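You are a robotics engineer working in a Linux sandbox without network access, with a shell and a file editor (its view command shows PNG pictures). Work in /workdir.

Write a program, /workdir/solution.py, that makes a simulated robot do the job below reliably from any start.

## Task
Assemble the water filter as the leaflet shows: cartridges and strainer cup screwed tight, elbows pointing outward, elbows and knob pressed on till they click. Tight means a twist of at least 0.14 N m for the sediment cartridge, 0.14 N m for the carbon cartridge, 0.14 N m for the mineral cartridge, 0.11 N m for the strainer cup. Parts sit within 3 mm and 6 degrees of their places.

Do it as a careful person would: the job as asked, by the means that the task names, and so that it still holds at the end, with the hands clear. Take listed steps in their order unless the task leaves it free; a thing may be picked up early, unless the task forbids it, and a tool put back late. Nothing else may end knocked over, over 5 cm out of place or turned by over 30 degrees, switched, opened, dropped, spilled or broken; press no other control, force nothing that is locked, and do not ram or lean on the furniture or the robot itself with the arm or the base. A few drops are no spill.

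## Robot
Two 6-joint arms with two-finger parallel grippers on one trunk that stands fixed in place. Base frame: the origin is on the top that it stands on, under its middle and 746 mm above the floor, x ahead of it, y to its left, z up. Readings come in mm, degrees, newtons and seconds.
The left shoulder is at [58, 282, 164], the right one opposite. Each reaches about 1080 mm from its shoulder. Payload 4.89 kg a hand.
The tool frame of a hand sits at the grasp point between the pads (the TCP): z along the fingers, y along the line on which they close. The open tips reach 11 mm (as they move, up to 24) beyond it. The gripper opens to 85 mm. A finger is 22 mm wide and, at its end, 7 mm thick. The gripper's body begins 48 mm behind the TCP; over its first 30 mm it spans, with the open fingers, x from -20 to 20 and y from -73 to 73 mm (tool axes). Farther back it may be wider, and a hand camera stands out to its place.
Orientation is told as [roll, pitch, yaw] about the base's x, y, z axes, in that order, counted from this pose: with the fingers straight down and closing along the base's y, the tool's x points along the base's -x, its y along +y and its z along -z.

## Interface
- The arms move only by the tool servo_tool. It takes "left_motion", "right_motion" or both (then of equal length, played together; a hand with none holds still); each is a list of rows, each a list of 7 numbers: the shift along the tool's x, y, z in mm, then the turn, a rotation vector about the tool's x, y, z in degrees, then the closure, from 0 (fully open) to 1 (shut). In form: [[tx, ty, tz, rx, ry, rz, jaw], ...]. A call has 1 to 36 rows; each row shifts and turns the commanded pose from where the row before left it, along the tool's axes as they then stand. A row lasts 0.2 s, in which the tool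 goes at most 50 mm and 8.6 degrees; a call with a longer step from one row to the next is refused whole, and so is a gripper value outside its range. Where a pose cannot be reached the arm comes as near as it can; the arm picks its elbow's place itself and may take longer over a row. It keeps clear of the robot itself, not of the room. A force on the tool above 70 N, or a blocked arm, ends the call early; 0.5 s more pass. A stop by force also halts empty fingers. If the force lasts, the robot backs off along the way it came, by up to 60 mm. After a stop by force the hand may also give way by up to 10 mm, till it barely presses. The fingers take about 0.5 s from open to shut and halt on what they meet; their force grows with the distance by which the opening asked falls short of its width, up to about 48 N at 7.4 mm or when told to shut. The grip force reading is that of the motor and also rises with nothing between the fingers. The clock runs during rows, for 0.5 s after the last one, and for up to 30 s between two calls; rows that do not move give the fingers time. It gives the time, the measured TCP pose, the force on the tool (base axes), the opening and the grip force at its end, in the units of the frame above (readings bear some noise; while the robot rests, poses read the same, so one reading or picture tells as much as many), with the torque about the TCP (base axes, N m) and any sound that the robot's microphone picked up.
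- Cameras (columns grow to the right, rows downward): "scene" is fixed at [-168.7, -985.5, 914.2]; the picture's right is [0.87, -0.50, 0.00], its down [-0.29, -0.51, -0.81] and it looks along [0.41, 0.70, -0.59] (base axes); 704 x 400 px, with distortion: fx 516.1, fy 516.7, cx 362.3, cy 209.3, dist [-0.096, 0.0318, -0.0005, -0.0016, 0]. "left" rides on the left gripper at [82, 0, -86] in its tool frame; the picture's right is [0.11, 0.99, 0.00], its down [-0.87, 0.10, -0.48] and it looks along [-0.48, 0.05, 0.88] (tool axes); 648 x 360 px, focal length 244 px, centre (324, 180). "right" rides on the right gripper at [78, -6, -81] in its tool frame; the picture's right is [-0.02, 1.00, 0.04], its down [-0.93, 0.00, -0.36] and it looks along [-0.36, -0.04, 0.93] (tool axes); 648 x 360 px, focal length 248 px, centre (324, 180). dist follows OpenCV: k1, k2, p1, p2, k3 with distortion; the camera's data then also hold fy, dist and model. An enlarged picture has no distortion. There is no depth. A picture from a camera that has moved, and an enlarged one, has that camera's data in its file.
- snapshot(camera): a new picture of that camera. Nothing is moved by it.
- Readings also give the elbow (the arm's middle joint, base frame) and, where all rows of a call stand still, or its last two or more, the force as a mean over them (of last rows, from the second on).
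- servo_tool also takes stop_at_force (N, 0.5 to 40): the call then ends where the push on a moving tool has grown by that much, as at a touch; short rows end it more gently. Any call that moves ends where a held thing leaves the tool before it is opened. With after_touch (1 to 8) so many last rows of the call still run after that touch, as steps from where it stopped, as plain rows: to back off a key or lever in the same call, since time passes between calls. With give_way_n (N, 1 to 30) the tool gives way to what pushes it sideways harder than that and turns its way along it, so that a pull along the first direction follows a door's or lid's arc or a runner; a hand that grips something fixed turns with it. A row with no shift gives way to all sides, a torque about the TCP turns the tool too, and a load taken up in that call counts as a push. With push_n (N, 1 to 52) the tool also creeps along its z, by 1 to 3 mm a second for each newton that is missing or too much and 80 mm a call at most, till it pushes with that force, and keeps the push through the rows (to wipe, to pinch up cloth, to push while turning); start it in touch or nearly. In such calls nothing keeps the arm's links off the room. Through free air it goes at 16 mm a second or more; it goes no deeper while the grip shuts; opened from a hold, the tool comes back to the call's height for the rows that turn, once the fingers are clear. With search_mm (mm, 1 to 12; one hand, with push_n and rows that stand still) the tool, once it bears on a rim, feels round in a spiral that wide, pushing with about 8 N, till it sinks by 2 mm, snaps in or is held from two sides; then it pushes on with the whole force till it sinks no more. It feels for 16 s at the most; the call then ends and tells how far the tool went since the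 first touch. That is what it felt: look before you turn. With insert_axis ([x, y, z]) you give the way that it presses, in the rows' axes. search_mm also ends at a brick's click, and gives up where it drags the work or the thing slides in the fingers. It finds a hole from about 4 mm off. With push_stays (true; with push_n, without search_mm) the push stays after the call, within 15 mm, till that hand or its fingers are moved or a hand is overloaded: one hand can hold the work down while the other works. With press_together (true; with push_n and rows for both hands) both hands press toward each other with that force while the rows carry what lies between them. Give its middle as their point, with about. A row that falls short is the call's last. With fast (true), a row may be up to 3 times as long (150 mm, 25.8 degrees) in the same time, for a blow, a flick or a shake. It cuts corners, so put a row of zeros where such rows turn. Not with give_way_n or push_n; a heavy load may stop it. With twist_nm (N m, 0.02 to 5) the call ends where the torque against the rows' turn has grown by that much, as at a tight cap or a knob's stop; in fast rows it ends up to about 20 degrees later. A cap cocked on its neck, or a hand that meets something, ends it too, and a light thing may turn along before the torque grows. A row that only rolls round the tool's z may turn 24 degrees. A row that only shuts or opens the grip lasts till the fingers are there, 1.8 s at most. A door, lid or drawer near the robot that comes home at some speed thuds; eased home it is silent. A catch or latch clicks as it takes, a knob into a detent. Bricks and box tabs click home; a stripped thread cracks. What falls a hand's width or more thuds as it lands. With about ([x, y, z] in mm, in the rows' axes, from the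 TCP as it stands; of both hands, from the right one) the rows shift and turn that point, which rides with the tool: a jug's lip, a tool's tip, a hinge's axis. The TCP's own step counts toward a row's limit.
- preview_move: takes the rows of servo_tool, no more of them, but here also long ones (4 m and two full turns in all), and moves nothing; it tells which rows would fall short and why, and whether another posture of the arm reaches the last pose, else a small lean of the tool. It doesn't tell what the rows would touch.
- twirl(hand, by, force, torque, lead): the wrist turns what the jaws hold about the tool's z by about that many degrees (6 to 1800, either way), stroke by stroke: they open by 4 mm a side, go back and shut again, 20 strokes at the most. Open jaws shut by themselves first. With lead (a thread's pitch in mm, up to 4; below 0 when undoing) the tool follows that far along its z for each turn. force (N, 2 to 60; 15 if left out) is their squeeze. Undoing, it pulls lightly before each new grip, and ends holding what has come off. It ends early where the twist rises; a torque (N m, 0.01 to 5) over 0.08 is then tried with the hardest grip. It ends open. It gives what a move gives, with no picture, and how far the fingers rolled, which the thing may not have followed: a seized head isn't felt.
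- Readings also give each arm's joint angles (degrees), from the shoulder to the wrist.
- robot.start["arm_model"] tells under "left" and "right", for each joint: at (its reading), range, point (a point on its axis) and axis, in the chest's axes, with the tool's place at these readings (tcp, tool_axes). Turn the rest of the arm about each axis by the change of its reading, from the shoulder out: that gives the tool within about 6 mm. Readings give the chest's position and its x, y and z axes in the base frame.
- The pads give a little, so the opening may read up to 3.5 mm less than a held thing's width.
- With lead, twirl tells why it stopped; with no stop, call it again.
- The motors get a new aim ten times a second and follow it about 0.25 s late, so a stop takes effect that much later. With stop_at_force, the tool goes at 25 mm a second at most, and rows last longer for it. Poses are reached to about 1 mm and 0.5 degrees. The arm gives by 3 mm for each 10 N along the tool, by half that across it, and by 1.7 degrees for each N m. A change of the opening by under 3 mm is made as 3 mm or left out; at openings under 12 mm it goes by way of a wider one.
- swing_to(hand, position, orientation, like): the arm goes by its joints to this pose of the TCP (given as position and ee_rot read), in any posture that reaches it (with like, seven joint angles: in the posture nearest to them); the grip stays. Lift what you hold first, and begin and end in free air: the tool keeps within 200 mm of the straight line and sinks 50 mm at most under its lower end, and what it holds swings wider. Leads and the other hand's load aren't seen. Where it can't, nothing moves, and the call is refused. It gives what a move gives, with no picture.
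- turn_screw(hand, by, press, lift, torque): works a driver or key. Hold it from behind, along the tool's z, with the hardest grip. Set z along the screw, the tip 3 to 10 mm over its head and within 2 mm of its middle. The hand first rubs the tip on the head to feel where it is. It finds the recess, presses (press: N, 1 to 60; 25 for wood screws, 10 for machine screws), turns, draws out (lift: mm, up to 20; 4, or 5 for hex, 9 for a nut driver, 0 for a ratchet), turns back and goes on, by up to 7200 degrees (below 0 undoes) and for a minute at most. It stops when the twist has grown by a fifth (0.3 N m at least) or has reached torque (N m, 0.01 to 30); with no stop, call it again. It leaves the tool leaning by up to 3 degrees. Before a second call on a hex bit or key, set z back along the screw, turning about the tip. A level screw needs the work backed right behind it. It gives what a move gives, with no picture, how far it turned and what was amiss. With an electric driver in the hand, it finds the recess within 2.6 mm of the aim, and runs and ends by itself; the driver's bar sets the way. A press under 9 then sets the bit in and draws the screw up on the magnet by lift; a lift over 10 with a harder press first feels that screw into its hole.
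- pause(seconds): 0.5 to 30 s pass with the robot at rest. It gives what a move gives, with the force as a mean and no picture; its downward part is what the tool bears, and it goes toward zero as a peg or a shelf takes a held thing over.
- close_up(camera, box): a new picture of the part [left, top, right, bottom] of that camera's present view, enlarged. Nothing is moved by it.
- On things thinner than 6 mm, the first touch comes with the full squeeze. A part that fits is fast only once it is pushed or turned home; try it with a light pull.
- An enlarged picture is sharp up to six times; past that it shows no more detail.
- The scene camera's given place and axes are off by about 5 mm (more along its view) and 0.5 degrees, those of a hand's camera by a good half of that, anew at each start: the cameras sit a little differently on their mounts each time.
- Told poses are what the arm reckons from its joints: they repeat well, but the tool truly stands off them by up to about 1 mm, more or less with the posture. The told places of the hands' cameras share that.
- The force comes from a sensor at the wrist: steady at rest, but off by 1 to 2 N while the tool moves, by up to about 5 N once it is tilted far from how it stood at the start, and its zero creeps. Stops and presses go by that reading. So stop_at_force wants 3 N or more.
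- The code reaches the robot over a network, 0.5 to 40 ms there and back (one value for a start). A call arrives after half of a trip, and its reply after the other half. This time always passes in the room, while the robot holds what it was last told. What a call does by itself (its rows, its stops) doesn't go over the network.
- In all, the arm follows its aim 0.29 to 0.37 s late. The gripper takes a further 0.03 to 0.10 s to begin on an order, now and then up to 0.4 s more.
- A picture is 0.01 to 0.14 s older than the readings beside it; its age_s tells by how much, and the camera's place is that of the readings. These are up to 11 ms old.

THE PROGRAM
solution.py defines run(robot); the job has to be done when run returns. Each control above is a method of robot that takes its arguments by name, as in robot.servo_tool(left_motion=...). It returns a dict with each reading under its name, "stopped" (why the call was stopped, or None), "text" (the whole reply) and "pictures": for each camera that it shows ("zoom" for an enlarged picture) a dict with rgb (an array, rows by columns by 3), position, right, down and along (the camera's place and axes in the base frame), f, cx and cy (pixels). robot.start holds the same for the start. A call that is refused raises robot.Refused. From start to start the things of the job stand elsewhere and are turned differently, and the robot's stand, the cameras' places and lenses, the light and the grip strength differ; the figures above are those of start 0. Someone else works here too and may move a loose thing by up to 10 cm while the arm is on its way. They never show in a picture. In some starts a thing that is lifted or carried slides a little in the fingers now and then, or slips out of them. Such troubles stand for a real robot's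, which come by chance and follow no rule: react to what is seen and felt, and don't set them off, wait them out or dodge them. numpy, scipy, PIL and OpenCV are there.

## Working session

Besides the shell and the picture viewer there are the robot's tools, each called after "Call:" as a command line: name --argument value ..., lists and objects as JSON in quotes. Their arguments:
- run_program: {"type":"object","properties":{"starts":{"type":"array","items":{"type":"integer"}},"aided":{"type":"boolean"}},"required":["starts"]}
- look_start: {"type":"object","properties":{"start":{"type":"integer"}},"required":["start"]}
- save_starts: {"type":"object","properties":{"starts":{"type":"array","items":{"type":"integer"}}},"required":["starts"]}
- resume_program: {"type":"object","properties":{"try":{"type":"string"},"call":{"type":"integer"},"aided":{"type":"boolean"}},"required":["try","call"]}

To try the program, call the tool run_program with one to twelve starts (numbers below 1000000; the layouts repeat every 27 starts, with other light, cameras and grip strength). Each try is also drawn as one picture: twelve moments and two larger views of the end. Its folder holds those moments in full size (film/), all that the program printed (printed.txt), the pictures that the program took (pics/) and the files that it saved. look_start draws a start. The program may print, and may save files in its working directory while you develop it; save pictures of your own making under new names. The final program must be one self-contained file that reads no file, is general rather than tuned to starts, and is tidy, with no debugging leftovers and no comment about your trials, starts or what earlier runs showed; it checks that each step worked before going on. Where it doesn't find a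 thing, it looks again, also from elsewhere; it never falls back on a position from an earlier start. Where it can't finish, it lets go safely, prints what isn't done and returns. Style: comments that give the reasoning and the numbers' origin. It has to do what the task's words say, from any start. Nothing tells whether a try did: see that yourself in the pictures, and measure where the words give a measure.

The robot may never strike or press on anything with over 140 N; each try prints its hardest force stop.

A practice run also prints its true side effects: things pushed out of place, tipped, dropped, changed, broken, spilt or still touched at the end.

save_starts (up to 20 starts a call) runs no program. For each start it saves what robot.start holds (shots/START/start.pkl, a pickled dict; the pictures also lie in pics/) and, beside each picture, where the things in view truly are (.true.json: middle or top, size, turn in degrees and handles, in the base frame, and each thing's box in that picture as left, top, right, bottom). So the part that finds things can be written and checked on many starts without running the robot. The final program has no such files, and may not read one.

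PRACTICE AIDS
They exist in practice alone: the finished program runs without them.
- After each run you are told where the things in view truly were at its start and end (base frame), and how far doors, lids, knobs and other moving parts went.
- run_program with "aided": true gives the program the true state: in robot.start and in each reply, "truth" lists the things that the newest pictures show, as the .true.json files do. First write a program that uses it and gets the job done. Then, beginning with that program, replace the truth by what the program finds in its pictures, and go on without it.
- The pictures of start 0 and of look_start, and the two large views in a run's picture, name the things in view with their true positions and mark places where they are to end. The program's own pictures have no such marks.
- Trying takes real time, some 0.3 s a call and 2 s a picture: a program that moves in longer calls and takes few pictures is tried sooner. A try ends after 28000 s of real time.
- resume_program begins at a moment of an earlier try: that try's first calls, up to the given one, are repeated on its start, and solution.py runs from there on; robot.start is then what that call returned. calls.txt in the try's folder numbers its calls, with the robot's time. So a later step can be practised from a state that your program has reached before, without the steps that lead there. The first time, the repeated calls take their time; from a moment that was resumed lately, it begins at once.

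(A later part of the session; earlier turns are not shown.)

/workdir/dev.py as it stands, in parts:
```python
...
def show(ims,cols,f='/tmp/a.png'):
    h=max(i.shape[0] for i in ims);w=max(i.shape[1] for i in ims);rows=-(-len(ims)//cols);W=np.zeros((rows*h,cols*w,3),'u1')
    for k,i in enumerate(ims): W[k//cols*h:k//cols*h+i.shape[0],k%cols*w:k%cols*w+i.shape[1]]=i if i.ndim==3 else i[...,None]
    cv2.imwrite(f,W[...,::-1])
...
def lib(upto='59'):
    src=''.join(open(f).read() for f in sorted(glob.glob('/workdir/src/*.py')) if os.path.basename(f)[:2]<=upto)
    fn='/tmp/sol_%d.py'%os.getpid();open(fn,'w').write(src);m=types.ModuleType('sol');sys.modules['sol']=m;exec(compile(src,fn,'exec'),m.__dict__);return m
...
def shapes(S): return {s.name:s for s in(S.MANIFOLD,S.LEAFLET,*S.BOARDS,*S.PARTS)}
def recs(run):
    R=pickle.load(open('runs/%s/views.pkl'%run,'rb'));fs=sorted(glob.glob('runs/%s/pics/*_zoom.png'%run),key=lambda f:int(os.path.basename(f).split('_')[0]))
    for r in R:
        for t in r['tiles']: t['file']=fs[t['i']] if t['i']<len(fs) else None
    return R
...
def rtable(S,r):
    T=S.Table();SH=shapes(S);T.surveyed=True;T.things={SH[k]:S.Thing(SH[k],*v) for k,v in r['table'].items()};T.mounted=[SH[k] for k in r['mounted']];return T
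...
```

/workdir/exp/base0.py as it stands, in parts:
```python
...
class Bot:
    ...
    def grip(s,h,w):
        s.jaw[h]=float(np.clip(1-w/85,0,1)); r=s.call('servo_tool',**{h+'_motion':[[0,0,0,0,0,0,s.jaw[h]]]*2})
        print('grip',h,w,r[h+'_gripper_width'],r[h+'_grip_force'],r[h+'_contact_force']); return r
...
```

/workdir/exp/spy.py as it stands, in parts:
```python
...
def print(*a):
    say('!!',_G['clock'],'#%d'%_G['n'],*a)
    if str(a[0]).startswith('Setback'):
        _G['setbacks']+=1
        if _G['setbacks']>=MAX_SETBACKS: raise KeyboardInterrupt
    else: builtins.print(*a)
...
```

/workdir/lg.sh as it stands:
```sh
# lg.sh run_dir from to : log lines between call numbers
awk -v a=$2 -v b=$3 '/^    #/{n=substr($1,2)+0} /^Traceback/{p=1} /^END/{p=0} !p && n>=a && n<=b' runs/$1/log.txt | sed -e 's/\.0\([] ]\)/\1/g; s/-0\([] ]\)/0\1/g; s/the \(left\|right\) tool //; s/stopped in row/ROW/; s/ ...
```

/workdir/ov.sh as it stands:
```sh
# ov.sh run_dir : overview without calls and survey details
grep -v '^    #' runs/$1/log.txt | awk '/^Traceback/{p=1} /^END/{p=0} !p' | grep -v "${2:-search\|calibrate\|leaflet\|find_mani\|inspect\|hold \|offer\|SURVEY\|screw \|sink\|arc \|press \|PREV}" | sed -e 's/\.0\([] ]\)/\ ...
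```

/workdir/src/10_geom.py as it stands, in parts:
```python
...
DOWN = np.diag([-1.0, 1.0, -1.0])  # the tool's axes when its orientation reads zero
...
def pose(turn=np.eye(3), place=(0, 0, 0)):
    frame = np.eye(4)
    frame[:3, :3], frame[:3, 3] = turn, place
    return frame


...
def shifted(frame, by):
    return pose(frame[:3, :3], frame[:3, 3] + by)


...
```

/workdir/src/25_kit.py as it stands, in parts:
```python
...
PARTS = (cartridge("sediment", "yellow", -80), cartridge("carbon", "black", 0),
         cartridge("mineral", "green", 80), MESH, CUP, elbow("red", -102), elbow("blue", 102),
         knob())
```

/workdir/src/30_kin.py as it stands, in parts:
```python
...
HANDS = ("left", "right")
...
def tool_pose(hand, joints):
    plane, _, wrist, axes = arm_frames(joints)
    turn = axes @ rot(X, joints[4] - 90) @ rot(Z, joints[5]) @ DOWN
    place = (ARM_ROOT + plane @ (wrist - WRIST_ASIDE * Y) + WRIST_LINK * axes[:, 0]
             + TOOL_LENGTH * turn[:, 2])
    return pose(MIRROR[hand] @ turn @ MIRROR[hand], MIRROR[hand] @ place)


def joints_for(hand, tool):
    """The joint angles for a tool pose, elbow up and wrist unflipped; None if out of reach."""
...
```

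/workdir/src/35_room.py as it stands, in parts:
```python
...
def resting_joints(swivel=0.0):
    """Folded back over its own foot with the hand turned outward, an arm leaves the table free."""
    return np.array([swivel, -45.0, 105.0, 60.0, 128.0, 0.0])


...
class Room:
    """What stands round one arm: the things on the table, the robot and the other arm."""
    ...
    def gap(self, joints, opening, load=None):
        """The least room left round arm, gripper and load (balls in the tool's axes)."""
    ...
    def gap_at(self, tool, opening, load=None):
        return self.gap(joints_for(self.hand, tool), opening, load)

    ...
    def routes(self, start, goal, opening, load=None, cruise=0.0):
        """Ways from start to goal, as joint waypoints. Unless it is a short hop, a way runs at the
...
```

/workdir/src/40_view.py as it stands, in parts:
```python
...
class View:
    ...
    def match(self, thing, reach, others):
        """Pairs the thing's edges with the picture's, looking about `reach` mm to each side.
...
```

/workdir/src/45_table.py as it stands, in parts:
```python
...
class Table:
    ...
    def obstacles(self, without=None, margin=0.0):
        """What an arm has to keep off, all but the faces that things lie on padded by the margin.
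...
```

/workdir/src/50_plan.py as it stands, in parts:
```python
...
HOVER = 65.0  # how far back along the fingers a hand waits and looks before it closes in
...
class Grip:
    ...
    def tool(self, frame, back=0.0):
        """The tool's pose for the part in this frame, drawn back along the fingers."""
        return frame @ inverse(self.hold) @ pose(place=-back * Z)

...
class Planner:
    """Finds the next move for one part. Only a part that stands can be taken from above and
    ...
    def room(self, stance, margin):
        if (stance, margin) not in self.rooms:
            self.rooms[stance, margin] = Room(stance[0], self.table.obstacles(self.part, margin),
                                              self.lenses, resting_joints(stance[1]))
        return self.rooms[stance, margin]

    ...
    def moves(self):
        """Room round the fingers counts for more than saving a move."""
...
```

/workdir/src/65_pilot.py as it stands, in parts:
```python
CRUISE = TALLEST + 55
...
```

Call:
run_program --starts '[1,11,16,5,6,20]' --aided true

```text
start 1: the simulator could not run this start; take another

start 11: the program ran to its end; ended at 1394 s after 826 calls; force stops 0; side effects: none; picture: runs/018_start11/film.png
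truly, at the start (base frame, mm): filter manifold middle [241.0, -5.0, 16.0], turned -173.0 degrees; mesh strainer middle [240.0, -336.0, 16.0], turned 174.0 degrees; sediment cartridge middle [256.0, 232.0, 24.0], turned -85.0 degrees; carbon cartridge middle [378.0, 134.0, 15.0], turned -79.0 degrees; mineral cartridge middle [178.0, 178.0, 24.0], turned 63.0 degrees; strainer cup middle [250.0, -213.0, 17.0], turned -7.0 degrees; red elbow middle [224.0, -271.0, 10.0], turned -19.0 degrees; blue elbow middle [378.0, -193.0, 1.0], turned -68.0 degrees; flow knob middle [164.0, -324.0, 13.0], turned 68.0 degrees; water filter leaflet middle [517.0, -52.0, 123.0], turned -95.0 degrees; fittings board middle [229.0, -282.0, -1.0], turned -93.0 degrees
truly, at the end (base frame, mm): filter manifold middle [263.0, -7.0, 16.0], turned -171.0 degrees; mesh strainer middle [293.0, 42.0, 42.0], turned -166.0 degrees; sediment cartridge middle [349.0, -23.0, 85.0], turned -82.0 degrees; carbon cartridge middle [268.0, -35.0, 85.0], turned 72.0 degrees; mineral cartridge middle [186.0, -48.0, 85.0], turned 77.0 degrees; strainer cup middle [293.0, 42.0, 47.0], turned -65.0 degrees; red elbow middle [366.0, 53.0, 48.0], turned -172.0 degrees; blue elbow middle [148.0, 19.0, 48.0], turned -171.0 degrees; flow knob middle [220.0, 30.0, 42.0], turned 148.0 degrees; cartridge board middle [263.0, 210.0, -1.0], turned -88.0 degrees; water filter leaflet middle [517.0, -52.0, 123.0], turned -95.0 degrees; fittings board middle [229.0, -282.0, -1.0], turned -93.0 degrees
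The filter is assembled.

start 16: the program ran to its end; ended at 1478 s after 859 calls; force stops 0; side effects: none; picture: runs/018_start16/film.png
truly, at the start (base frame, mm): filter manifold middle [221.0, -27.0, 16.0], turned -29.0 degrees; mesh strainer middle [267.0, -271.0, 16.0], turned -131.0 degrees; sediment cartridge middle [284.0, 148.0, 14.0], turned -125.0 degrees; carbon cartridge middle [458.0, 326.0, 15.0], turned -147.0 degrees; mineral cartridge middle [181.0, 186.0, 23.0], turned -154.0 degrees; strainer cup middle [328.0, -192.0, 12.0], turned 150.0 degrees; red elbow middle [376.0, -284.0, 2.0], turned -85.0 degrees; blue elbow middle [325.0, -303.0, 5.0], turned 163.0 degrees; flow knob middle [174.0, -315.0, 13.0], turned 0.0 degrees; water filter leaflet middle [514.0, -38.0, 125.0], turned -95.0 degrees; fittings board middle [219.0, -286.0, 0.0], turned -98.0 degrees
truly, at the end (base frame, mm): filter manifold middle [251.0, -26.0, 16.0], turned -33.0 degrees; mesh strainer middle [201.0, -40.0, 39.0], turned -118.0 degrees; sediment cartridge middle [202.0, 37.0, 79.0], turned -27.0 degrees; carbon cartridge middle [266.0, -4.0, 79.0], turned 149.0 degrees; mineral cartridge middle [329.0, -45.0, 79.0], turned -173.0 degrees; strainer cup middle [201.0, -41.0, 44.0], turned 89.0 degrees; red elbow middle [145.0, -4.0, 45.0], turned -34.0 degrees; blue elbow middle [314.0, -114.0, 45.0], turned -33.0 degrees; flow knob middle [258.0, -78.0, 40.0], turned 67.0 degrees; water filter leaflet middle [514.0, -38.0, 125.0], turned -95.0 degrees; fittings board middle [219.0, -286.0, 0.0], turned -98.0 degrees; cartridge board middle [214.0, 225.0, 0.0], turned -80.0 degrees
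The filter is assembled.

start 5: the program ran to its end; ended at 1245 s after 750 calls; force stops 0; side effects: none; picture: runs/018_start5/film.png
truly, at the start (base frame, mm): filter manifold middle [327.0, 51.0, 16.0], turned -7.0 degrees; mesh strainer middle [226.0, -71.0, 16.0], turned -118.0 degrees; sediment cartridge middle [359.0, 311.0, 24.0], turned 170.0 degrees; carbon cartridge middle [444.0, 381.0, 24.0], turned 167.0 degrees; mineral cartridge middle [244.0, 322.0, 24.0], turned 59.0 degrees; strainer cup middle [460.0, -149.0, 12.0], turned 91.0 degrees; red elbow middle [419.0, -115.0, 6.0], turned 60.0 degrees; blue elbow middle [309.0, -79.0, 10.0], turned -66.0 degrees; flow knob middle [210.0, -167.0, 13.0], turned -59.0 degrees; water filter leaflet middle [600.0, 93.0, 124.0], turned -94.0 degrees; fittings board middle [306.0, -133.0, 0.0], turned -96.0 degrees
truly, at the end (base frame, mm): filter manifold middle [326.0, 51.0, 16.0], turned -7.0 degrees; mesh strainer middle [286.0, 15.0, 40.0], turned -114.0 degrees; sediment cartridge middle [252.0, 88.0, 82.0], turned -165.0 degrees; carbon cartridge middle [329.0, 78.0, 82.0], turned -138.0 degrees; mineral cartridge middle [406.0, 68.0, 82.0], turned -119.0 degrees; strainer cup middle [286.0, 15.0, 45.0], turned -45.0 degrees; red elbow middle [217.0, 24.0, 46.0], turned -7.0 degrees; blue elbow middle [424.0, -3.0, 46.0], turned -7.0 degrees; flow knob middle [355.0, 6.0, 41.0], turned -46.0 degrees; fittings board middle [306.0, -133.0, 0.0], turned -96.0 degrees; water filter leaflet middle [600.0, 93.0, 124.0], turned -94.0 degrees; cartridge board middle [327.0, 353.0, 0.0], turned -93.0 degrees
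The filter is assembled.

start 6: the program ran to its end; ended at 1156 s after 709 calls; force stops 0; side effects: none; picture: runs/018_start6/film.png
truly, at the start (base frame, mm): filter manifold middle [310.0, -25.0, 18.0], turned -12.0 degrees; mesh strainer middle [466.0, -254.0, 18.0], turned 48.0 degrees; sediment cartridge middle [291.0, 234.0, 59.0], turned 32.0 degrees; carbon cartridge middle [370.0, 206.0, 27.0], turned 31.0 degrees; mineral cartridge middle [176.0, 115.0, 17.0], turned -113.0 degrees; strainer cup middle [321.0, -192.0, 19.0], turned -63.0 degrees; red elbow middle [513.0, -224.0, 3.0], turned 157.0 degrees; blue elbow middle [508.0, -275.0, 3.0], turned 124.0 degrees; flow knob middle [246.0, -251.0, 5.0], turned 7.0 degrees; water filter leaflet middle [595.0, 136.0, 124.0], turned -81.0 degrees; cartridge board middle [291.0, 234.0, 1.0], turned -80.0 degrees; fittings board middle [378.0, -247.0, 1.0], turned -93.0 degrees
truly, at the end (base frame, mm): filter manifold middle [312.0, -26.0, 18.0], turned -12.0 degrees; mesh strainer middle [265.0, -61.0, 45.0], turned 87.0 degrees; sediment cartridge middle [235.0, 21.0, 89.0], turned 36.0 degrees; carbon cartridge middle [318.0, 3.0, 89.0], turned 56.0 degrees; mineral cartridge middle [400.0, -14.0, 89.0], turned 135.0 degrees; strainer cup middle [265.0, -61.0, 50.0], turned -80.0 degrees; red elbow middle [191.0, -45.0, 51.0], turned -12.0 degrees; blue elbow middle [413.0, -93.0, 51.0], turned -12.0 degrees; flow knob middle [339.0, -77.0, 45.0], turned 25.0 degrees; fittings board middle [378.0, -247.0, 1.0], turned -93.0 degrees; water filter leaflet middle [595.0, 136.0, 124.0], turned -81.0 degrees; cartridge board middle [291.0, 234.0, 1.0], turned -80.0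 degrees
The filter is assembled.

start 20: the program ran to its end; ended at 2037 s after 1270 calls; force stops 0; side effects: none; picture: runs/018_start20/film.png
truly, at the start (base frame, mm): filter manifold middle [304.0, -64.0, 24.0], turned 0.0 degrees; mesh strainer middle [415.0, -264.0, 24.0], turned -2.0 degrees; sediment cartridge middle [321.0, 165.0, 31.0], turned 68.0 degrees; carbon cartridge middle [374.0, 244.0, 31.0], turned 154.0 degrees; mineral cartridge middle [234.0, 147.0, 29.0], turned -43.0 degrees; strainer cup middle [353.0, -186.0, 24.0], turned -65.0 degrees; red elbow middle [223.0, -192.0, 13.0], turned 173.0 degrees; blue elbow middle [430.0, -208.0, 12.0], turned -174.0 degrees; flow knob middle [252.0, -285.0, 21.0], turned 72.0 degrees; water filter leaflet middle [551.0, 45.0, 131.0], turned -89.0 degrees; fittings board middle [323.0, -256.0, 7.0], turned -78.0 degrees; cartridge board middle [309.0, 207.0, 7.0], turned -95.0 degrees
truly, at the end (base frame, mm): filter manifold middle [304.0, -64.0, 24.0], turned 0.0 degrees; mesh strainer middle [267.0, -107.0, 49.0], turned 32.0 degrees; sediment cartridge middle [222.0, -35.0, 92.0], turned 20.0 degrees; carbon cartridge middle [304.0, -35.0, 92.0], turned 13.0 degrees; mineral cartridge middle [386.0, -36.0, 92.0], turned -8.0 degrees; strainer cup middle [267.0, -107.0, 54.0], turned -78.0 degrees; red elbow middle [194.0, -107.0, 55.0], turned 0.0 degrees; blue elbow middle [413.0, -107.0, 55.0], turned 1.0 degrees; flow knob middle [340.0, -107.0, 49.0], turned 75.0 degrees; fittings board middle [323.0, -256.0, 7.0], turned -78.0 degrees; water filter leaflet middle [551.0, 45.0, 131.0], turned -89.0 degrees; cartridge board middle [309.0, 207.0, 7.0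], turned -95.0 degrees
The filter is assembled.
```

```bash
cd /workdir; ls -la --time-style=full-iso runs/018_start1 | cut -c24-; tail -12 runs/018_start1/log.txt | cut -c1-220; sort -k2 -n /tmp/mem.txt | head -3; awk 'NR%8==1' /tmp/mem.txt
```

```text
nt   4096 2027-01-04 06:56:46.448694204 +0000 .
nt   4096 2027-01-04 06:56:59.064694665 +0000 ..
nt  69632 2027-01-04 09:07:50.877508921 +0000 .link
nt  82518 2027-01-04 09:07:50.868981642 +0000 log.txt
nt  28672 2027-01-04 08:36:58.933627206 +0000 pics
nt      0 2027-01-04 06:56:46.152609516 +0000 printed.txt
nt 108343 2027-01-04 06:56:45.842277664 +0000 solution.py
    #1135 1956 l n16 [322.3 16.9 348.7] [12.8 -7.8 83.8] F[0.6 -0.8 -1.3] Mz-0.04 w46.8/0 
    #1141 1960 l n11 [418.5 207.2 315.6] [27.7 22.8 92.2] F[0.1 -1.6 0.2] Mz-0.09 w46.8/0 
    #1149 1962 l n8 [300.5 184.3 342.6] [6.1 18.3 81.2] F[0.7 -1.1 -0.5] Mz-0.06 w46.8/0 
    #1157 1967 l n18 [198.2 434.7 470.4] [38.0 0.0 0.0] F[0.6 -1.0 -1.3] Mz0.02 w46.8/0 
    #1159 1971 r n16 [357.8 -196.6 356.3] [-6.9 -15.5 -79.6] F[-0.5 0.0 0.2] Mz0.00 w0.0/31 
    #1167 1974 r n11 [437.7 -393.9 323.8] [-19.7 10.5 -100.7] F[0.9 1.0 -0.7] Mz0.02 w0.0/31 
    #1175 1977 r n9 [332.8 -367.2 348.8] [1.4 10.3 -80.4] F[0.5 0.1 -0.1] Mz0.00 w0.0/30 
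  search blue [379.3 -281.8 9.8] lean92.0 ERR[-0.2 -0.4 -1.0] -2.0 q0.29 v128
  search flow [159.0 -327.1 21.6] lean0.0 ERR[-1.0 -0.1 -0.4] 0.0 q0.38 v128
  search cart [228.7 224.1 8.3] lean0.0 ERR[1.7 -0.9 0.2] yaw0.1 s1.068/0.364 q0.39 v128
  search fitt [224.8 -255.1 8.3] lean0.0 ERR[0.8 -0.1 0.2] yaw-0.5 s1.068/0.606 q0.36 v128
MOVE 1977 #1181 blue elbow right 0 slide [394.2 -301.5 10.5] lean 92 slant 0>0 w0.0/0.0sort: cannot read: /tmp/mem.txt: No such file or directory
awk: fatal: cannot open file `/tmp/mem.txt' for reading: No such file or directory
```

```bash
cd /workdir; for s in 1 11 16 5 6 20; do echo "== $s"; grep '^!!\|^END\|MISSING' runs/018_start$s/log.txt | cut -c1-170; done; ls runs/018_start5; cat runs/018_start5/printed.txt
```

```text
== 1
!! 1110.4 #641 Setback: the strainer cup is not where it was thought to be.
== 11
!! 783.2 #458 Setback: the strainer cup is not where it was thought to be.
!! 1393.9 #826 The filter is assembled.
END 1393.9 real 1574 setbacks 1
== 16
!! 1477.7 #859 The filter is assembled.
END 1477.7 real 1773 setbacks 0
== 5
!! 1074.5 #605 Setback: no hand gets at the blue elbow.
!! 1244.7 #750 The filter is assembled.
END 1244.7 real 1321 setbacks 1
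== 6
!! 1156.1 #709 The filter is assembled.
END 1156.1 real 1271 setbacks 0
== 20
!! 158.2 #132 Setback: stopped in row 4 (left hand): the held thing left the tool; the commanded pose is now the measured one.
!! 1866.3 #1124 Setback: no hand gets at the blue elbow.
!! 2037.4 #1270 The filter is assembled.
END 2037.4 real 2214 setbacks 2
calls.txt
film
film.png
log.txt
pics
printed.txt
solution.py
views.pkl
The filter is assembled.
```

```bash
cd /workdir; sh ov.sh 018_start1; ls -la --time-style=full-iso runs/018_start1/pics | awk '{print $7,$9}' | sort | awk '{split($1,a,":");t=a[1]*3600+a[2]*60+a[3]; if(t-p>100 && p) print int(t-p),$0; p=t}'
```

```text
MOVE 99 #112 manifold right 0 slide [208.1 -98.7 -0.8] lean 0 
MOVE 200 #181 sediment left 0 mount 
  seat sedi [295.7 -112.5 97.2] lean0.3 ERR[-0.3 -0.5 0.2] 0.3 misfit[0.1 -0.3 0.3] q0.47 v35
MOVE 334 #228 carbon right 0 put [240 80 -0.8] lean 0 slant 22>67
MOVE 351 #233 carbon right 0 put [320 80 -0.8] lean 0 slant 30>60
MOVE 354 #234 carbon right 0 put [240 80 -0.8] lean 0 slant 30>60
MOVE 388 #253 carbon left 0 mount 
  seat carb [211 -123.9 97.3] lean0.4 ERR[0 0.1 0.3] 0.4 misfit[0 -0.1 0.4] q0.49 v42
MOVE 492 #298 mineral left 0 put [200 80 -0.8] lean 0 slant 26>68
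MOVE 524 #317 mineral left 0 mount 
  seat mine [125.3 -134.9 97.7] lean0.3 ERR[-0.7 0.1 0.7] 0.3 misfit[0.1 0.3 0.3] q0.48 v49
MOVE 675 #395 mesh strainer left 0 mount 
  seat mesh [238.4 -44.9 52.4] lean1.7 ERR[-0.6 -0.9 0.4] 1.7 misfit[0.4 -0.2 1.7] q0.40 v54
MOVE 712 #423 strainer cup left 35 put [200 80 -0.8] lean 0 slant 24>67
MOVE 720 #427 strainer cup left 35 put [360 100 -0.8] lean 0 slant 24>67
MOVE 724 #429 strainer cup left 35 put [200 80 -0.8] lean 0 slant 24>67
MOVE 732 #432 strainer cup left 35 put [280 80 -0.8] lean 0 slant 24>67
MOVE 734 #433 strainer cup right 0 put [361.6 -434 17.2] lean 90 slant 6>8
MOVE 769 #453 strainer cup left 0 put [200 80 -0.8] lean 0 slant 27>67
MOVE 778 #457 strainer cup left 35 put [200 80 -0.8] lean 0 slant 27>67
MOVE 786 #461 strainer cup right 0 put [361.6 -434 17.2] lean 90 slant 8>7
MOVE 815 #478 strainer cup left 0 put [200 80 -0.8] lean 0 slant 27>67
MOVE 823 #482 strainer cup left 35 put [200 80 -0.8] lean 0 slant 27>67
MOVE 831 #486 strainer cup right 0 put [361.6 -433.9 17.2] lean 90 slant 8>8
MOVE 860 #503 strainer cup right 0 put [361.6 -434.1 17.2] lean 90 slant 7>8
MOVE 882 #519 strainer cup left 0 put [200 80 -0.8] lean 0 slant 27>67
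MOVE 891 #523 strainer cup left 35 put [200 80 -0.8] lean 0 slant 27>67
MOVE 899 #527 strainer cup right 0 put [361.6 -434.1 17.2] lean 90 slant 8>8
MOVE 928 #544 strainer cup left 0 put [200 80 -0.7] lean 0 slant 27>67
MOVE 937 #548 strainer cup left 35 put [200 80 -0.7] lean 0 slant 27>67
MOVE 945 #552 strainer cup right 0 put [361.6 -434 17.2] lean 90 slant 8>8
MOVE 974 #569 strainer cup left 0 put [200 80 -0.6] lean 0 slant 27>67
MOVE 983 #573 strainer cup left 35 put [200 80 -0.6] lean 0 slant 27>67
MOVE 991 #577 strainer cup right 0 put [361.6 -434.1 17.2] lean 90 slant 7>8
MOVE 1023 #593 strainer cup left 0 put [200 80 -0.2] lean 0 slant 27>67
MOVE 1034 #597 strainer cup left 35 put [200 80 -0.2] lean 0 slant 27>67
MOVE 1042 #601 strainer cup right 0 put [361.8 -434.5 17.2] lean 90 slant 7>8
MOVE 1071 #618 strainer cup right 0 put [361.2 -447.8 17.2] lean 90 slant 7>8
MOVE 1095 #634 strainer cup left 0 put [200 80 8.1] lean 0 slant 24>66
!! 1110.4 #641 Setback: the strainer cup is not where it was thought to be.
MOVE 1144 #690 strainer cup left 0 put [200 80 -0.8] lean 0 slant 24>67
MOVE 1199 #700 strainer cup left 0 put [200 80 -0.8] lean 0 slant 29>67
MOVE 1204 #702 strainer cup left 35 put [200 80 -0.8] lean 0 slant 32>60
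MOVE 1212 #706 strainer cup left 35 put [200 80 -0.8] lean 0 slant 24>67
MOVE 1250 #723 strainer cup left 0 mount 
  seat mesh [225.4 -36.6 52.9] lean0.6 ERR[-0.6 0.4 0.9] 0.6 misfit[0.2 0.2 0.6] q0.43 v85
  seat stra [224.9 -36.5 58.2] lean0.9 ERR[-0.1 0.5 0.2] 0.9 misfit[0.3 0.3 0.9] q0.45 v89
MOVE 1432 #832 red elbow left 35 put [209.2 62 12.2] lean 94 slant 27>26
MOVE 1474 #851 red elbow right 35 put [200 80 -0.8] lean 0 slant 41>53
MOVE 1480 #854 red elbow right 35 put [200 80 -0.8] lean 0 slant 34>60
MOVE 1482 #855 red elbow right 35 put [200 80 -0.8] lean 0 slant 41>53
MOVE 1484 #856 red elbow right 35 put [200 80 -0.8] lean 0 slant 26>68
MOVE 1486 #857 red elbow right 35 put [200 80 -0.8] lean 0 slant 34>60
MOVE 1487 #858 red elbow right 35 put [340 -440 -0.8] lean 0 slant 26>68
MOVE 1490 #859 red elbow right 35 put [200 80 -0.8] lean 0 slant 41>53
MOVE 1492 #860 red elbow right 35 put [200 80 -0.8] lean 0 slant 34>60
MOVE 1496 #862 red elbow right 35 put [200 80 -0.8] lean 0 slant 26>68
MOVE 1499 #864 red elbow left 0 put [209.2 62 12.2] lean 94 slant 4>4
MOVE 1531 #882 red elbow right 35 put [200 80 -0.8] lean 0 slant 34>60
MOVE 1539 #885 red elbow right 35 put [200 80 -0.8] lean 0 slant 42>53
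MOVE 1541 #886 red elbow right 35 put [200 80 -0.8] lean 0 slant 27>68
MOVE 1543 #887 red elbow right 35 put [200 80 -0.8] lean 0 slant 34>60
MOVE 1545 #888 red elbow right 35 put [200 80 -0.8] lean 0 slant 27>68
MOVE 1546 #889 red elbow right 35 put [200 80 -0.8] lean 0 slant 42>53
MOVE 1548 #890 red elbow right 35 put [200 80 -0.8] lean 0 slant 34>60
MOVE 1552 #892 red elbow right 35 put [200 80 -0.8] lean 0 slant 27>68
MOVE 1555 #894 red elbow left 0 put [209.3 62 12.2] lean 94 slant 3>3
MOVE 1584 #910 red elbow right 35 put [200 80 -0.8] lean 0 slant 42>53
MOVE 1590 #913 red elbow right 35 put [200 80 -0.8] lean 0 slant 34>60
MOVE 1591 #914 red elbow right 35 put [200 80 -0.8] lean 0 slant 42>53
MOVE 1593 #915 red elbow right 35 put [200 80 -0.8] lean 0 slant 27>68
MOVE 1595 #916 red elbow right 35 put [200 80 -0.8] lean 0 slant 34>60
MOVE 1597 #917 red elbow right 35 put [340 -440 -0.8] lean 0 slant 27>68
MOVE 1599 #918 red elbow right 35 put [200 80 -0.8] lean 0 slant 42>53
MOVE 1601 #919 red elbow right 35 put [200 80 -0.8] lean 0 slant 34>60
MOVE 1604 #921 red elbow right 35 put [200 80 -0.8] lean 0 slant 27>68
MOVE 1606 #922 red elbow right 35 put [200 80 -0.8] lean 0 slant 42>53
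MOVE 1639 #939 red elbow left 0 mount 
  seat red  [294.9 -31.2 60.3] lean0.6 ERR[-0.3 0.1 0.3] 0.6 misfit[0.2 2.4 1.1] q0.35 v102
  seat red  [294.9 -31.1 58.4] lean1.5 ERR[-0.3 0.2 -0.6] 1.5 misfit[0.4 0.4 1.8] q0.33 v104
MOVE 1698 #984 blue elbow right 0 slide [377.1 -299.3 11] lean 93 
MOVE 1793 #1049 blue elbow right 0 slide [385.3 -301.3 10.6] lean 93 
MOVE 1885 #1114 blue elbow right 0 slide [390 -301.4 10.9] lean 93 
MOVE 1977 #1181 blue elbow right 0 slide [394.2 -301.5 10.5] lean 92 
6012 08:36:58.933627206 .
```

```bash
cd /workdir; grep -h PREVIEW runs/018_start*/log.txt | sed 's/[0-9]\+/N/g' | cut -c1-200 | sort | uniq -c | sort -rn | head; for s in 1 11 16 5 6 20; do echo $s $(grep -c PREVIEW runs/018_start$s/log.txt) $(grep -c ^MOVE runs/018_start$s/log.txt); done; sh lg.sh 018_start1 423 434 170; sh lg.sh 018_start1 851 857 170
```

```text
1 0 106
11 0 18
16 0 41
5 0 46
6 0 16
20 0 69
#425 716 r n10 [182.9 -353.1 470] [-38.1 -0.1 34.8] F[-1.2 1.2 1.1] Mz0.05 w64.4/0 
#426 718 l n2 [239.4 -47.7 142.2] [0.2 2.2 -82.7] F[-0.1 -0.2 0.3] Mz-0.02 w45.9/0 
MOVE 718 #426 strainer cup left 35 put [200 80 -0.8] lean 0 slant 24>67 w34.1/46.1
#427 720 l n2 [239.4 -47.7 142.2] [0.2 2.2 -82.7] F[0.1 -0.1 0.2] Mz-0.03 w45.9/0 
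MOVE 720 #427 strainer cup left 35 put [360 100 -0.8] lean 0 slant 24>67 w35.9/47.9
#428 722 l n2 [239.4 -47.7 142.1] [0.2 2.2 -82.7] F[0.1 -0.3 0.3] Mz-0.03 w48.7/0 
MOVE 722 #428 strainer cup left 35 put [360 100 -0.8] lean 0 slant 24>67 w35.9/47.9
#429 724 l n2 [239.4 -47.7 142.1] [0.2 2.2 -82.7] F[0.1 -0.4 0.4] Mz-0.02 w48.7/0 
MOVE 724 #429 strainer cup left 35 put [200 80 -0.8] lean 0 slant 24>67 w34.1/46.1
#430 727 l n2 [239.4 -47.7 142.1] [0.2 2.2 -82.7] F[0 -0.3 0.2] Mz-0.03 w45.9/0 
MOVE 727 #430 strainer cup left 35 put [200 80 -0.8] lean 0 slant 24>67 w35.9/47.9
#431 729 l n2 [239.4 -47.7 142] [0.2 2.2 -82.7] F[0 -0.2 0.1] Mz-0.02 w48.7/0 
MOVE 729 #431 strainer cup left 35 put [200 80 -0.8] lean 0 slant 24>67 w34.0/46.0
#432 732 l n2 [239.4 -47.7 142] [0.2 2.2 -82.7] F[0.1 -0.5 0.2] Mz-0.03 w45.9/0 
MOVE 732 #432 strainer cup left 35 put [280 80 -0.8] lean 0 slant 24>67 w34.7/46.7
#433 734 l n2 [239.4 -47.7 142] [0.2 2.2 -82.7] F[-0.1 -0.4 0.3] Mz-0.04 w45.9/0 
MOVE 734 #433 strainer cup right 0 put [361.6 -434 17.2] lean 90 slant 6>8 w34.1/46.1
#851 1474 l n8 [220.1 55 86.3] [-0.5 28.2 -64.4] F[-0.6 0.2 -0.8] Mz-0.08 w47.3/0 
MOVE 1474 #851 red elbow right 35 put [200 80 -0.8] lean 0 slant 41>53 w34.7/46.7
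#853 1479 l n21 [183.3 352.7 469.2] [37.7 -0.1 -35.2] F[-0.1 -0.8 -0.3] Mz-0.02 w47.3/0 
#854 1480 r n2 [182.3 -352.5 470] [-38.1 -0.1 34.7] F[-1.5 1.1 1.7] Mz0.07 w45.9/0 
MOVE 1480 #854 red elbow right 35 put [200 80 -0.8] lean 0 slant 34>60 w34.7/46.7
#855 1482 r n2 [182.3 -352.5 470] [-38.1 -0.1 34.7] F[-1.7 1.2 1.4] Mz0.07 w45.9/0 
MOVE 1482 #855 red elbow right 35 put [200 80 -0.8] lean 0 slant 41>53 w35.5/47.5
#856 1484 r n2 [182.3 -352.5 470] [-38.1 -0.1 34.7] F[-1.3 1.1 1.8] Mz0.06 w45.9/0 
MOVE 1484 #856 red elbow right 35 put [200 80 -0.8] lean 0 slant 26>68 w34.7/46.7
#857 1486 r n2 [182.3 -352.5 470] [-38.1 -0.1 34.7] F[-1.4 1.1 1.8] Mz0.07 w45.9/0 
MOVE 1486 #857 red elbow right 35 put [200 80 -0.8] lean 0 slant 34>60 w36.3/48.3
```

```bash
cd /workdir; sh lg.sh 018_start1 984 998 150; cat vw.py; ls runs/018_start1/pics | tail -3
```

```text
#986 1734 l n22 [199.7 435.7 469.6] [38.1 0.1 -0.3] F[0.2 -0.5 -1] Mz-0.03 w46.8/0 
#987 1735 r n2 [200.2 -434.2 470.7] [-38.3 0.3 0.2] F[-0.5 1.6 1.7] Mz0.02 w0.0/31 
#989 1739 r n15 [331.4 -281.5 190.3] [-0.1 -0.1 89.9] F[0 0.1 0.5] Mz0.02 w0.0/30 
#990 1743 r n12 stop=8 [331.5 -282.2 103.4] [-0.2 -0.1 89.9] F[0 0.2 0.3] Mz0.00 w0.0/31 
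inspect blue [368 -281.6 10] lean93.7 ERR[0.2 0.4 -0.8] -0.3 q0.46 v105
#992 1745 r n3 [333.7 -281 93] [1.6 0.2 89.9] F[0.5 0 0.5] Mz0.00 w0.0/30 
#993 1748 r n16 stop=8 [332.7 -281.4 38.9] [1.6 0.2 89.9] F[0.1 0.3 0.1] Mz0.00 w0.0/31 
#994 1749 r n2 [332.7 -281.4 38.9] [1.6 0.2 89.9] F[0.3 0.1 0.4] Mz0.00 w0.0/30 
#995 1752 r n12 stop=8 [350.4 -282 39] [0.2 -0.1 89.9] F[0.3 0.2 0.4] Mz-0.01 w0.0/31 : F
#996 1753 r n3 stop=8 [350.4 -282 38.9] [0.1 -0.1 89.9] F[0.1 -0.1 0.1] Mz-0.01 w0.0/31 : F
#997 1754 r n2 [350.4 -282 38.9] [0.1 -0.1 89.9] F[0.2 0.1 0] Mz-0.01 w0.0/31 
#998 1756 r n8 [350.3 -281.9 103.6] [0.1 -0.1 89.9] F[0.4 0.4 -0.1] Mz-0.02 w0.0/30 
# vw.py run:call ... : last view at or before this call with its fit
from dev import *
S=lib();SH=shapes(S);ims=[]
for a in sys.argv[1:]:
    run,n=a.split(':');R=recs(run);r=R[int(n[1:])] if n[0]=='v' else [r for r in R if r['n']<=int(n)][-1];v=rview(S,r);name,g,f,sc,q=r['fits'][-1]
    if r['tag']=='inspect_hold': f=r['tool']@f
    t=S.Thing(SH[name],f,sc);print(a,r['tag'],name,'q%.2f'%q)
    ims+=[draw(S,v,[t],1.5,256,dots=False),draw(S,v,[t],1.5,256)]
show(ims,4)
985_zoom.png
993_zoom.json
993_zoom.png
```

```bash
cd /workdir; python - <<'E'
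from dev import *
fs=sorted(glob.glob('runs/018_start1/pics/*_zoom.png'),key=lambda f:int(os.path.basename(f).split('_')[0]))
n=lambda f:int(os.path.basename(f).split('_')[0])
print([n(f) for f in fs if 980<n(f)<1060])
show([cv2.imread(f)[...,::-1] for f in fs if n(f) in(993,1049,1047,1048)],2)
E
sh ov.sh 018_start20 | cut -c1-100 | awk '{k=$4$5$6$7$8; if(k!=p)print; p=k}' | grep -v '  seat'
```

```text
[985, 993, 1006, 1014, 1015, 1016, 1017, 1018, 1024, 1025, 1026, 1027, 1028, 1039, 1040, 1041, 1042, 1043, 1051]
MOVE 99 #116 sediment left 0 put [340 400 -2] lean 0 slant 37>68
!! 158.2 #132 Setback: stopped in row 4 (left hand): the held thing left the tool; the commanded pos
MOVE 189 #186 sediment right 0 put [340 -440 -2] lean 0 slant 27>67
MOVE 262 #206 sediment right 0 mount 
MOVE 362 #253 carbon left 0 put [380 360 -2] lean 0 slant 45>45
MOVE 400 #274 carbon left 0 mount 
MOVE 497 #322 mineral left 0 put [320 360 -2] lean 0 slant 34>67
MOVE 566 #345 mineral left 0 mount 
MOVE 673 #392 mesh strainer right 0 mount 
MOVE 712 #421 strainer cup right 0 put [360 -440 -2] lean 0 slant 47>45
MOVE 747 #438 strainer cup right 0 mount 
MOVE 926 #541 red elbow right 0 put [339.4 -459.3 10.5] lean 94 slant 8>26
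MOVE 997 #575 red elbow right 0 mount 
MOVE 1053 #618 blue elbow right 0 slide [445.2 -208 10.1] lean 94 
MOVE 1208 #756 blue elbow right 0 put [363.1 -449.5 10.5] lean 94 slant 24>9
MOVE 1238 #758 blue elbow right 35 put [363.1 -449.5 10.5] lean 94 slant 24>9
MOVE 1257 #762 blue elbow right -60 put [363.1 -449.5 10.5] lean 94 slant 24>9
MOVE 1265 #764 blue elbow right 0 put [363.1 -449.5 10.5] lean 94 slant 24>9
MOVE 1278 #768 blue elbow right 35 put [363.1 -449.5 10.5] lean 94 slant 24>9
MOVE 1293 #772 blue elbow right -60 put [363.1 -449.5 10.5] lean 94 slant 24>9
MOVE 1293 #772 blue elbow right 0 slide [457.6 -227.3 9.4] lean 92 
MOVE 1669 #1056 blue elbow right 0 put [390.2 -456.5 10.5] lean 94 slant 14>14
MOVE 1723 #1073 blue elbow left 0 put [380 360 -2] lean 0 slant 34>60
MOVE 1786 #1094 blue elbow left 0 mount 
MOVE 1790 #1096 blue elbow right 0 mount 
MOVE 1790 #1096 blue elbow left 35 mount 
MOVE 1804 #1100 blue elbow right 35 mount 
MOVE 1814 #1102 blue elbow left -60 mount 
MOVE 1814 #1102 blue elbow left 0 put [380 360 -2] lean 0 
!! 1866.3 #1124 Setback: no hand gets at the blue elbow.
MOVE 1905 #1179 blue elbow left 0 mount 
MOVE 1986 #1227 flow knob left 0 mount 
!! 2037.4 #1270 The filter is assembled.
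END 2037.4 real 2214 setbacks 2
```

View /tmp/a.png

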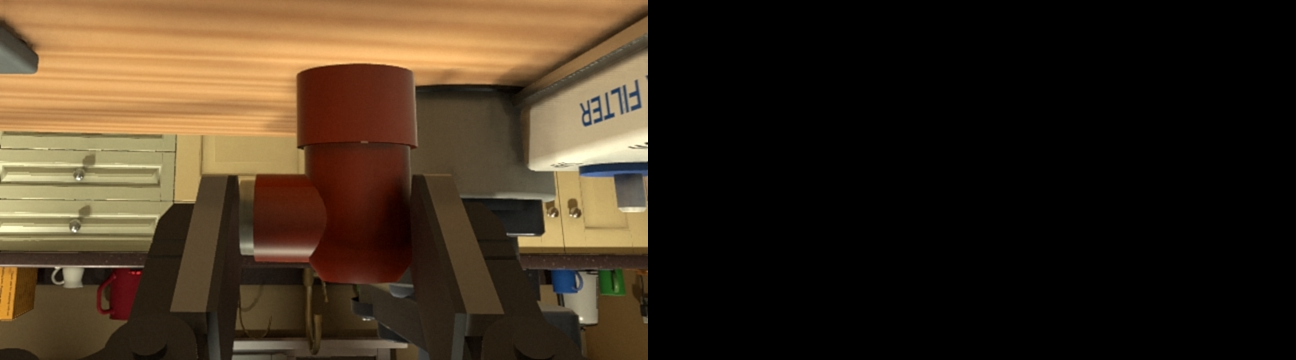

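```bash
cd /workdir; export OMP_NUM_THREADS=1 OPENBLAS_NUM_THREADS=1; sh lg.sh 018_start20 1088 1096 130; for s in 5 16; do sh ov.sh 018_start$s | cut -c1-100 | awk '{k=$4$5$6$8; if(k!=p)print; p=k}' | grep -v '  seat' | cut -c1-70; done; cat > t21.py <<'E'
from dev import *
import re
S=lib('99');from sol import *
SH=shapes(S);np.set_printoptions(precision=0)
def state(run,n):
    R=recs(run);r=[r for r in R if r['n']>=n][0];T=rtable(S,r);tool={};w={}
    for l in open('runs/%s/log.txt'%run):
        m=re.match(r' +#(\d+) \d+ (.) .*?\[(.*?)\] \[(.*?)\].* w([\d.-]+)/',l)
        if m and int(m[1])<=n:
            h={'l':'left','r':'right'}[m[2]];tool[h]=pose(Rotation.from_euler('xyz',np.array(m[4].split(),float),degrees=True).as_matrix()@DOWN,np.array(m[3].split(),float));w[h]=float(m[5])
    return T,tool,w,{h:[r for r in R if r['hand']==h][0]['mount'][:3,3] for h in HANDS}
if __name__=='__main__':
  for a in sys.argv[1:]:
    run,n,name=a.split(':');T,tool,w,lens=state(run,int(n));p=[q for q in PARTS if q.name.startswith(name)][0]
    m=next(Planner(T,lens,p).moves());h=m.hand;room=Room(h,T.obstacles(),lens,resting_joints(m.swivel));a=joints_for(h,tool[h]);b=joints_for(h,m.grip.tool(T.things[p].frame,HOVER));o=m.grip.opening
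    print(run,n,h,m.kind,m.swivel,a,b,'gaps %.1f %.1f'%(room.gap(a,o),room.gap(b,o)),'route',any(room.routes(a,b,o,None,CRUISE)),'to park',any(room.routes(a,resting_joints(),o,None,CRUISE)),'from park',any(room.routes(resting_joints(),b,o,None,CRUISE)))
    for e in(a,b): print('   up',[round(room.gap_at(shifted(tool_pose(h,e),u*Z),o)) for u in range(0,260,20)])
E
python t21.py 018_start20:1094:blue 018_start20:756:blue
```

```text
#1088 1766 l n1 [394.6 373.1 331.3] [0.1 60.1 61.8] F[1.4 1.2 -1.2] Mz-0.02 w33.2/54 
#1089 1778 l n27 stop=8 [393.6 373.5 66.9] [0.1 60.1 61.8] F[1 1.7 -0.9] Mz0.05 w33.2/54 
hold blue [379.5 360.7 47.2] lean0.6 ERR[0 -0.5 0.2] -0.4 d[0 -0.3 0][-0.1 0.3 -0.1] q0.40 v128
#1091 1781 l n7 stop=8 [393.5 372.3 43.1] [0.4 59.5 62] F[0.7 1.7 -1] Mz0.09 w33.2/54 
#1092 1782 l n8 stop=4 [394.2 372.2 37.5] [0.4 59.5 62] F[0.8 1.4 0.6] Mz0.08 w33.2/54 : F
#1093 1784 l n2 [394.2 372.2 37.5] [0.4 59.5 62] F[0.8 1.6 -0.1] Mz0.07 w45.5/0 
#1094 1786 l n8 [420.3 420.8 70.3] [0.4 59.5 62] F[0.5 1.3 -1.2] Mz0.08 w45.5/0 
MOVE 1786 #1094 blue elbow left 0 mount slant 0>0 w32.5/44.5
#1095 1787 l n2 [420.3 420.8 70.3] [0.4 59.5 62] F[0.4 1.2 -1.1] Mz0.09 w45.5/0 
MOVE 1787 #1095 blue elbow left 0 mount slant 0>0 w32.5/44.5
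#1096 1790 l n2 [420.3 420.8 70.3] [0.4 59.5 62] F[0.6 1.2 -1.3] Mz0.07 w45.5/0 
MOVE 1790 #1096 blue elbow right 0 mount slant 0>0 w32.5/44.5
MOVE 1790 #1096 blue elbow left 35 mount slant 0>0 w32.5/44.5
MOVE 100 #116 sediment left 0 put [360 500 -8.4] lean 0 slant 38>52
MOVE 168 #137 sediment left 0 mount 
MOVE 278 #183 carbon left 0 put [440 500 -8.4] lean 0 slant 45>45
MOVE 316 #202 carbon left 0 mount 
MOVE 426 #248 mineral left 0 put [320 500 -8.4] lean 0 slant 45>45
MOVE 464 #267 mineral left 0 mount 
MOVE 569 #313 mesh strainer right 0 mount 
MOVE 606 #342 strainer cup right 0 put [445.3 -339.7 7.9] lean 90 slan
MOVE 681 #376 strainer cup right 0 mount 
MOVE 862 #485 red elbow right 0 put [409.8 -304.6 3.5] lean 94 slant 8
MOVE 930 #519 red elbow right 0 mount 
MOVE 981 #562 blue elbow right 0 put [320 -320 -8.4] lean 0 slant 26>6
MOVE 1018 #579 blue elbow left 0 mount 
MOVE 1018 #579 blue elbow right 0 put [320 -320 -8.4] lean 0 slant 7>7
!! 1074.5 #605 Setback: no hand gets at the blue elbow.
MOVE 1112 #660 blue elbow left 0 mount 
MOVE 1189 #706 flow knob right 0 mount 
!! 1244.7 #750 The filter is assembled.
END 1244.7 real 1321 setbacks 1
MOVE 100 #118 manifold right 0 slide [255.2 -26.7 -7.6] lean 0 
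MOVE 204 #187 sediment left 0 put [340 100 -7.6] lean 0 slant 38>52
MOVE 274 #208 sediment left 0 mount 
MOVE 371 #254 carbon left 0 put [340 400 -7.6] lean 0 slant 23>67
MOVE 465 #281 carbon left 0 mount 
MOVE 562 #327 mineral left 0 put [340 400 -7.6] lean 0 slant 31>60
MOVE 599 #346 mineral left 0 mount 
MOVE 700 #394 mesh strainer left 0 mount 
MOVE 739 #423 strainer cup right 0 put [314.9 -499.1 8.3] lean 90 slan
MOVE 823 #459 strainer cup right 0 mount 
MOVE 991 #561 red elbow left 0 put [340 100 -7.6] lean 0 slant 27>68
MOVE 1026 #578 red elbow right 0 put [397.8 -398.2 3.9] lean 94 slant 
MOVE 1056 #595 red elbow left 0 put [340 100 -7.6] lean 0 slant 26>68
MOVE 1110 #615 red elbow left 0 mount 
MOVE 1177 #660 blue elbow left 0 slide [345 -321.9 3.6] lean 94 
MOVE 1243 #723 blue elbow right 0 put [323.2 -474 3.9] lean 94 slant 2
MOVE 1335 #757 blue elbow right 0 mount 
MOVE 1393 #801 flow knob right 0 put [380 -420 -7.6] lean 0 slant 30>3
MOVE 1428 #818 flow knob right 0 mount 
!! 1477.7 #859 The filter is assembled.
END 1477.7 real 1773 setbacks 0Traceback (most recent call last):
  File "/workdir/t21.py", line 15, in <module>
    m=next(Planner(T,lens,p).moves());h=m.hand;room=Room(h,T.obstacles(),lens,resting_joints(m.swivel));a=joints_for(h,tool[h]);b=joints_for(h,m.grip.tool(T.things[p].frame,HOVER));o=m.grip.opening
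           ~~~~~~~^^^^^^^^^^
  File "/tmp/sol_5853.py", line 1220, in __init__
    near = "left" if table.things[part].middle()[1] > 0 else "right"
                     ~~~~~~~~~~~~^^^^^^
KeyError: <sol.Part object at 0x7fef2fb11ae0>
```

```bash
cd /workdir; export OMP_NUM_THREADS=1 OPENBLAS_NUM_THREADS=1; sed -i "s/if r\['n'\]>=n\]\[0\]/if r['n']>=n and r['tag']=='inspect'][0]/" t21.py; timeout 500 python t21.py 018_start20:1094:blue 018_start5:579:blue 018_start16:578:red
```

```text
018_start20 1094 left mount 0 [-38.  21. 115.  79.  69.  13.] [-13. -16. 141. 125.  90.  42.] gaps 15.6 30.0 route False to park False from park True
   up [16, 16, 16, 16, 16, 16, 16, 16, 16, 16, 16, 16, 16]
   up [30, 30, 30, 30, 30, 30, 30, 30, 30, 30, 30, 30, 30]
018_start5 579 left mount 0 [  0. -45. 105.  60. 128.  -0.] [ 61.  46.  62. 108.  90.  77.] gaps 13.1 30.0 route True to park True from park True
   up [13, 12, 10, 8, 7, 5, 3, 1, -2, -4, -7, -10, -14]
   up [30, 30, 30, 30, 30, 30, 23, 15, 9, 6, -1, -17, -23]
018_start16 578 left put 0 [  0. -45. 105.  60. 128.  -0.] [ 67.  42.  80. 131. 115.  71.] gaps 22.2 30.0 route False to park True from park False
   up [22, 21, 20, 11, 8, 8, 8, 8, 8, 6, -6, -6, -6]
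   up [30, 30, 30, 27, 14, 2, -11, -19, -32, -37, -36, -38, -50]
```

```bash
cd /workdir; for s in 6 16 20; do echo == $s; awk '/^MOVE/{p=($0~/elbow.*slide/)} /^SURVEY/{p=0} p' runs/018_start$s/log.txt | grep -B1 -A5 inspect | grep 'inspect\|stop=8' | grep -v ' n1[26] stop=8.0 .*[0-9] $' | sed -e 's/\.0\([] ]\)/\1/g; s/-0\([] ]\)/0\1/g; s/^ *//; s/Mz[^ ]* w[^ ]*//' | cut -c1-100 | head -24; done; python vw.py 018_start20:630 018_start16:670
```

```text
== 6
#447 773 r n13 stop=8 [475 -219.9 93.6] [0 -0.2 -179.7] F[0.7 0 -0.1]  
inspect red  [506.9 -221.2 3.5] lean93.9 ERR[-0.9 0.6 -0.3] -0.1 q0.42 v56
#452 782 r n13 stop=8 [493.6 -221.4 30.7] [0 -0.3 -179.7] F[0 0.2 -0.2]  : F
#453 784 r n4 stop=8 [495 -221.7 30.3] [0.1 -0.3 -179.7] F[-3.3 -0.2 5.1]  
== 16
#664 1194 l n13 stop=8 [295.9 -304.8 92.9] [0 0.1 179.9] F[-1.1 -0.1 0.8]  
inspect blue [330.1 -304.5 2.4] lean94.6 ERR[0.3 -0.1 -1.7] 1.6 q0.22 v79
#670 1205 l n3 stop=8 [315.2 -304.6 28.3] [-0.1 -0.3 179.9] F[-1 -0.8 0.7]  
== 20
inspect blue [434.8 -207.3 8.8] lean93.9 ERR[0.2 0.2 -0.2] -0.1 q0.44 v77
#628 1079 r n3 stop=8 [427.6 -222.5 35] [0 0 -112.3] F[-0.3 0.3 -1]  
#691 1157 r n13 stop=8 [438.3 -154.7 90.2] [0.2 -0.2 0] F[-0.2 0.8 -0.5]  
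inspect blue [438.6 -190.9 8.8] lean91.4 ERR[-0.3 0.6 -0.1] -0.6 q0.44 v85
#696 1166 r n13 stop=8 [437.4 -175.1 23.7] [0 0.1 0] F[-0.1 0.6 -0.3]  
#697 1168 r n3 stop=8 [439.1 -175.5 23.6] [0 0.1 0] F[-0.8 1.2 -0.9]  
#778 1326 r n28 stop=8 [398.2 -206.6 99.3] [-0.1 0 -179.9] F[-0.6 1.2 0.3]  
inspect blue [437.1 -208 8.9] lean91.9 ERR[0.1 0 0.1] -0.1 q0.36 v93
#783 1336 r n13 stop=8 [420.1 -207.7 33.7] [-0.1 -0.1 179.6] F[-0.7 0.3 0]  
#784 1337 r n3 stop=8 [420.1 -207.7 33.7] [-0.1 -0.1 179.6] F[-0.8 0.3 -0.1]  
inspect blue [451 -208.4 8.8] lean89.3 ERR[0.1 0 -0.2] -2.7 q0.38 v101
#853 1432 r n13 stop=8 [435.4 -209.1 35.5] [-0.2 0.1 -179.7] F[-0.6 0.7 -0.3]  
#854 1433 r n3 stop=8 [435.2 -208.4 36.4] [-0.2 0.1 -179.7] F[-0.7 0.5 -0.7]  
inspect blue [460.8 -209.3 9.3] lean91.5 ERR[0.1 -0.1 0.2] -0.5 q0.42 v109
#926 1529 r n3 stop=8 [447.2 -208.8 34.8] [0 0.1 179.6] F[-1.1 0.8 -1.1]  
#990 1612 r n13 stop=8 [440.7 -209.3 91.9] [-0.2 0.1 179.8] F[-0.7 0.6 -0.7]  
inspect blue [473.6 -209.6 9.9] lean91.5 ERR[0 -0.4 0.9] -0.5 q0.43 v117
#996 1623 r n3 stop=8 [460.7 -209.4 26.2] [0 0.2 -179.8] F[-0.3 0.3 -0.3]  
018_start20:630 inspect blue elbow q0.44
018_start16:670 inspect blue elbow q0.22
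```

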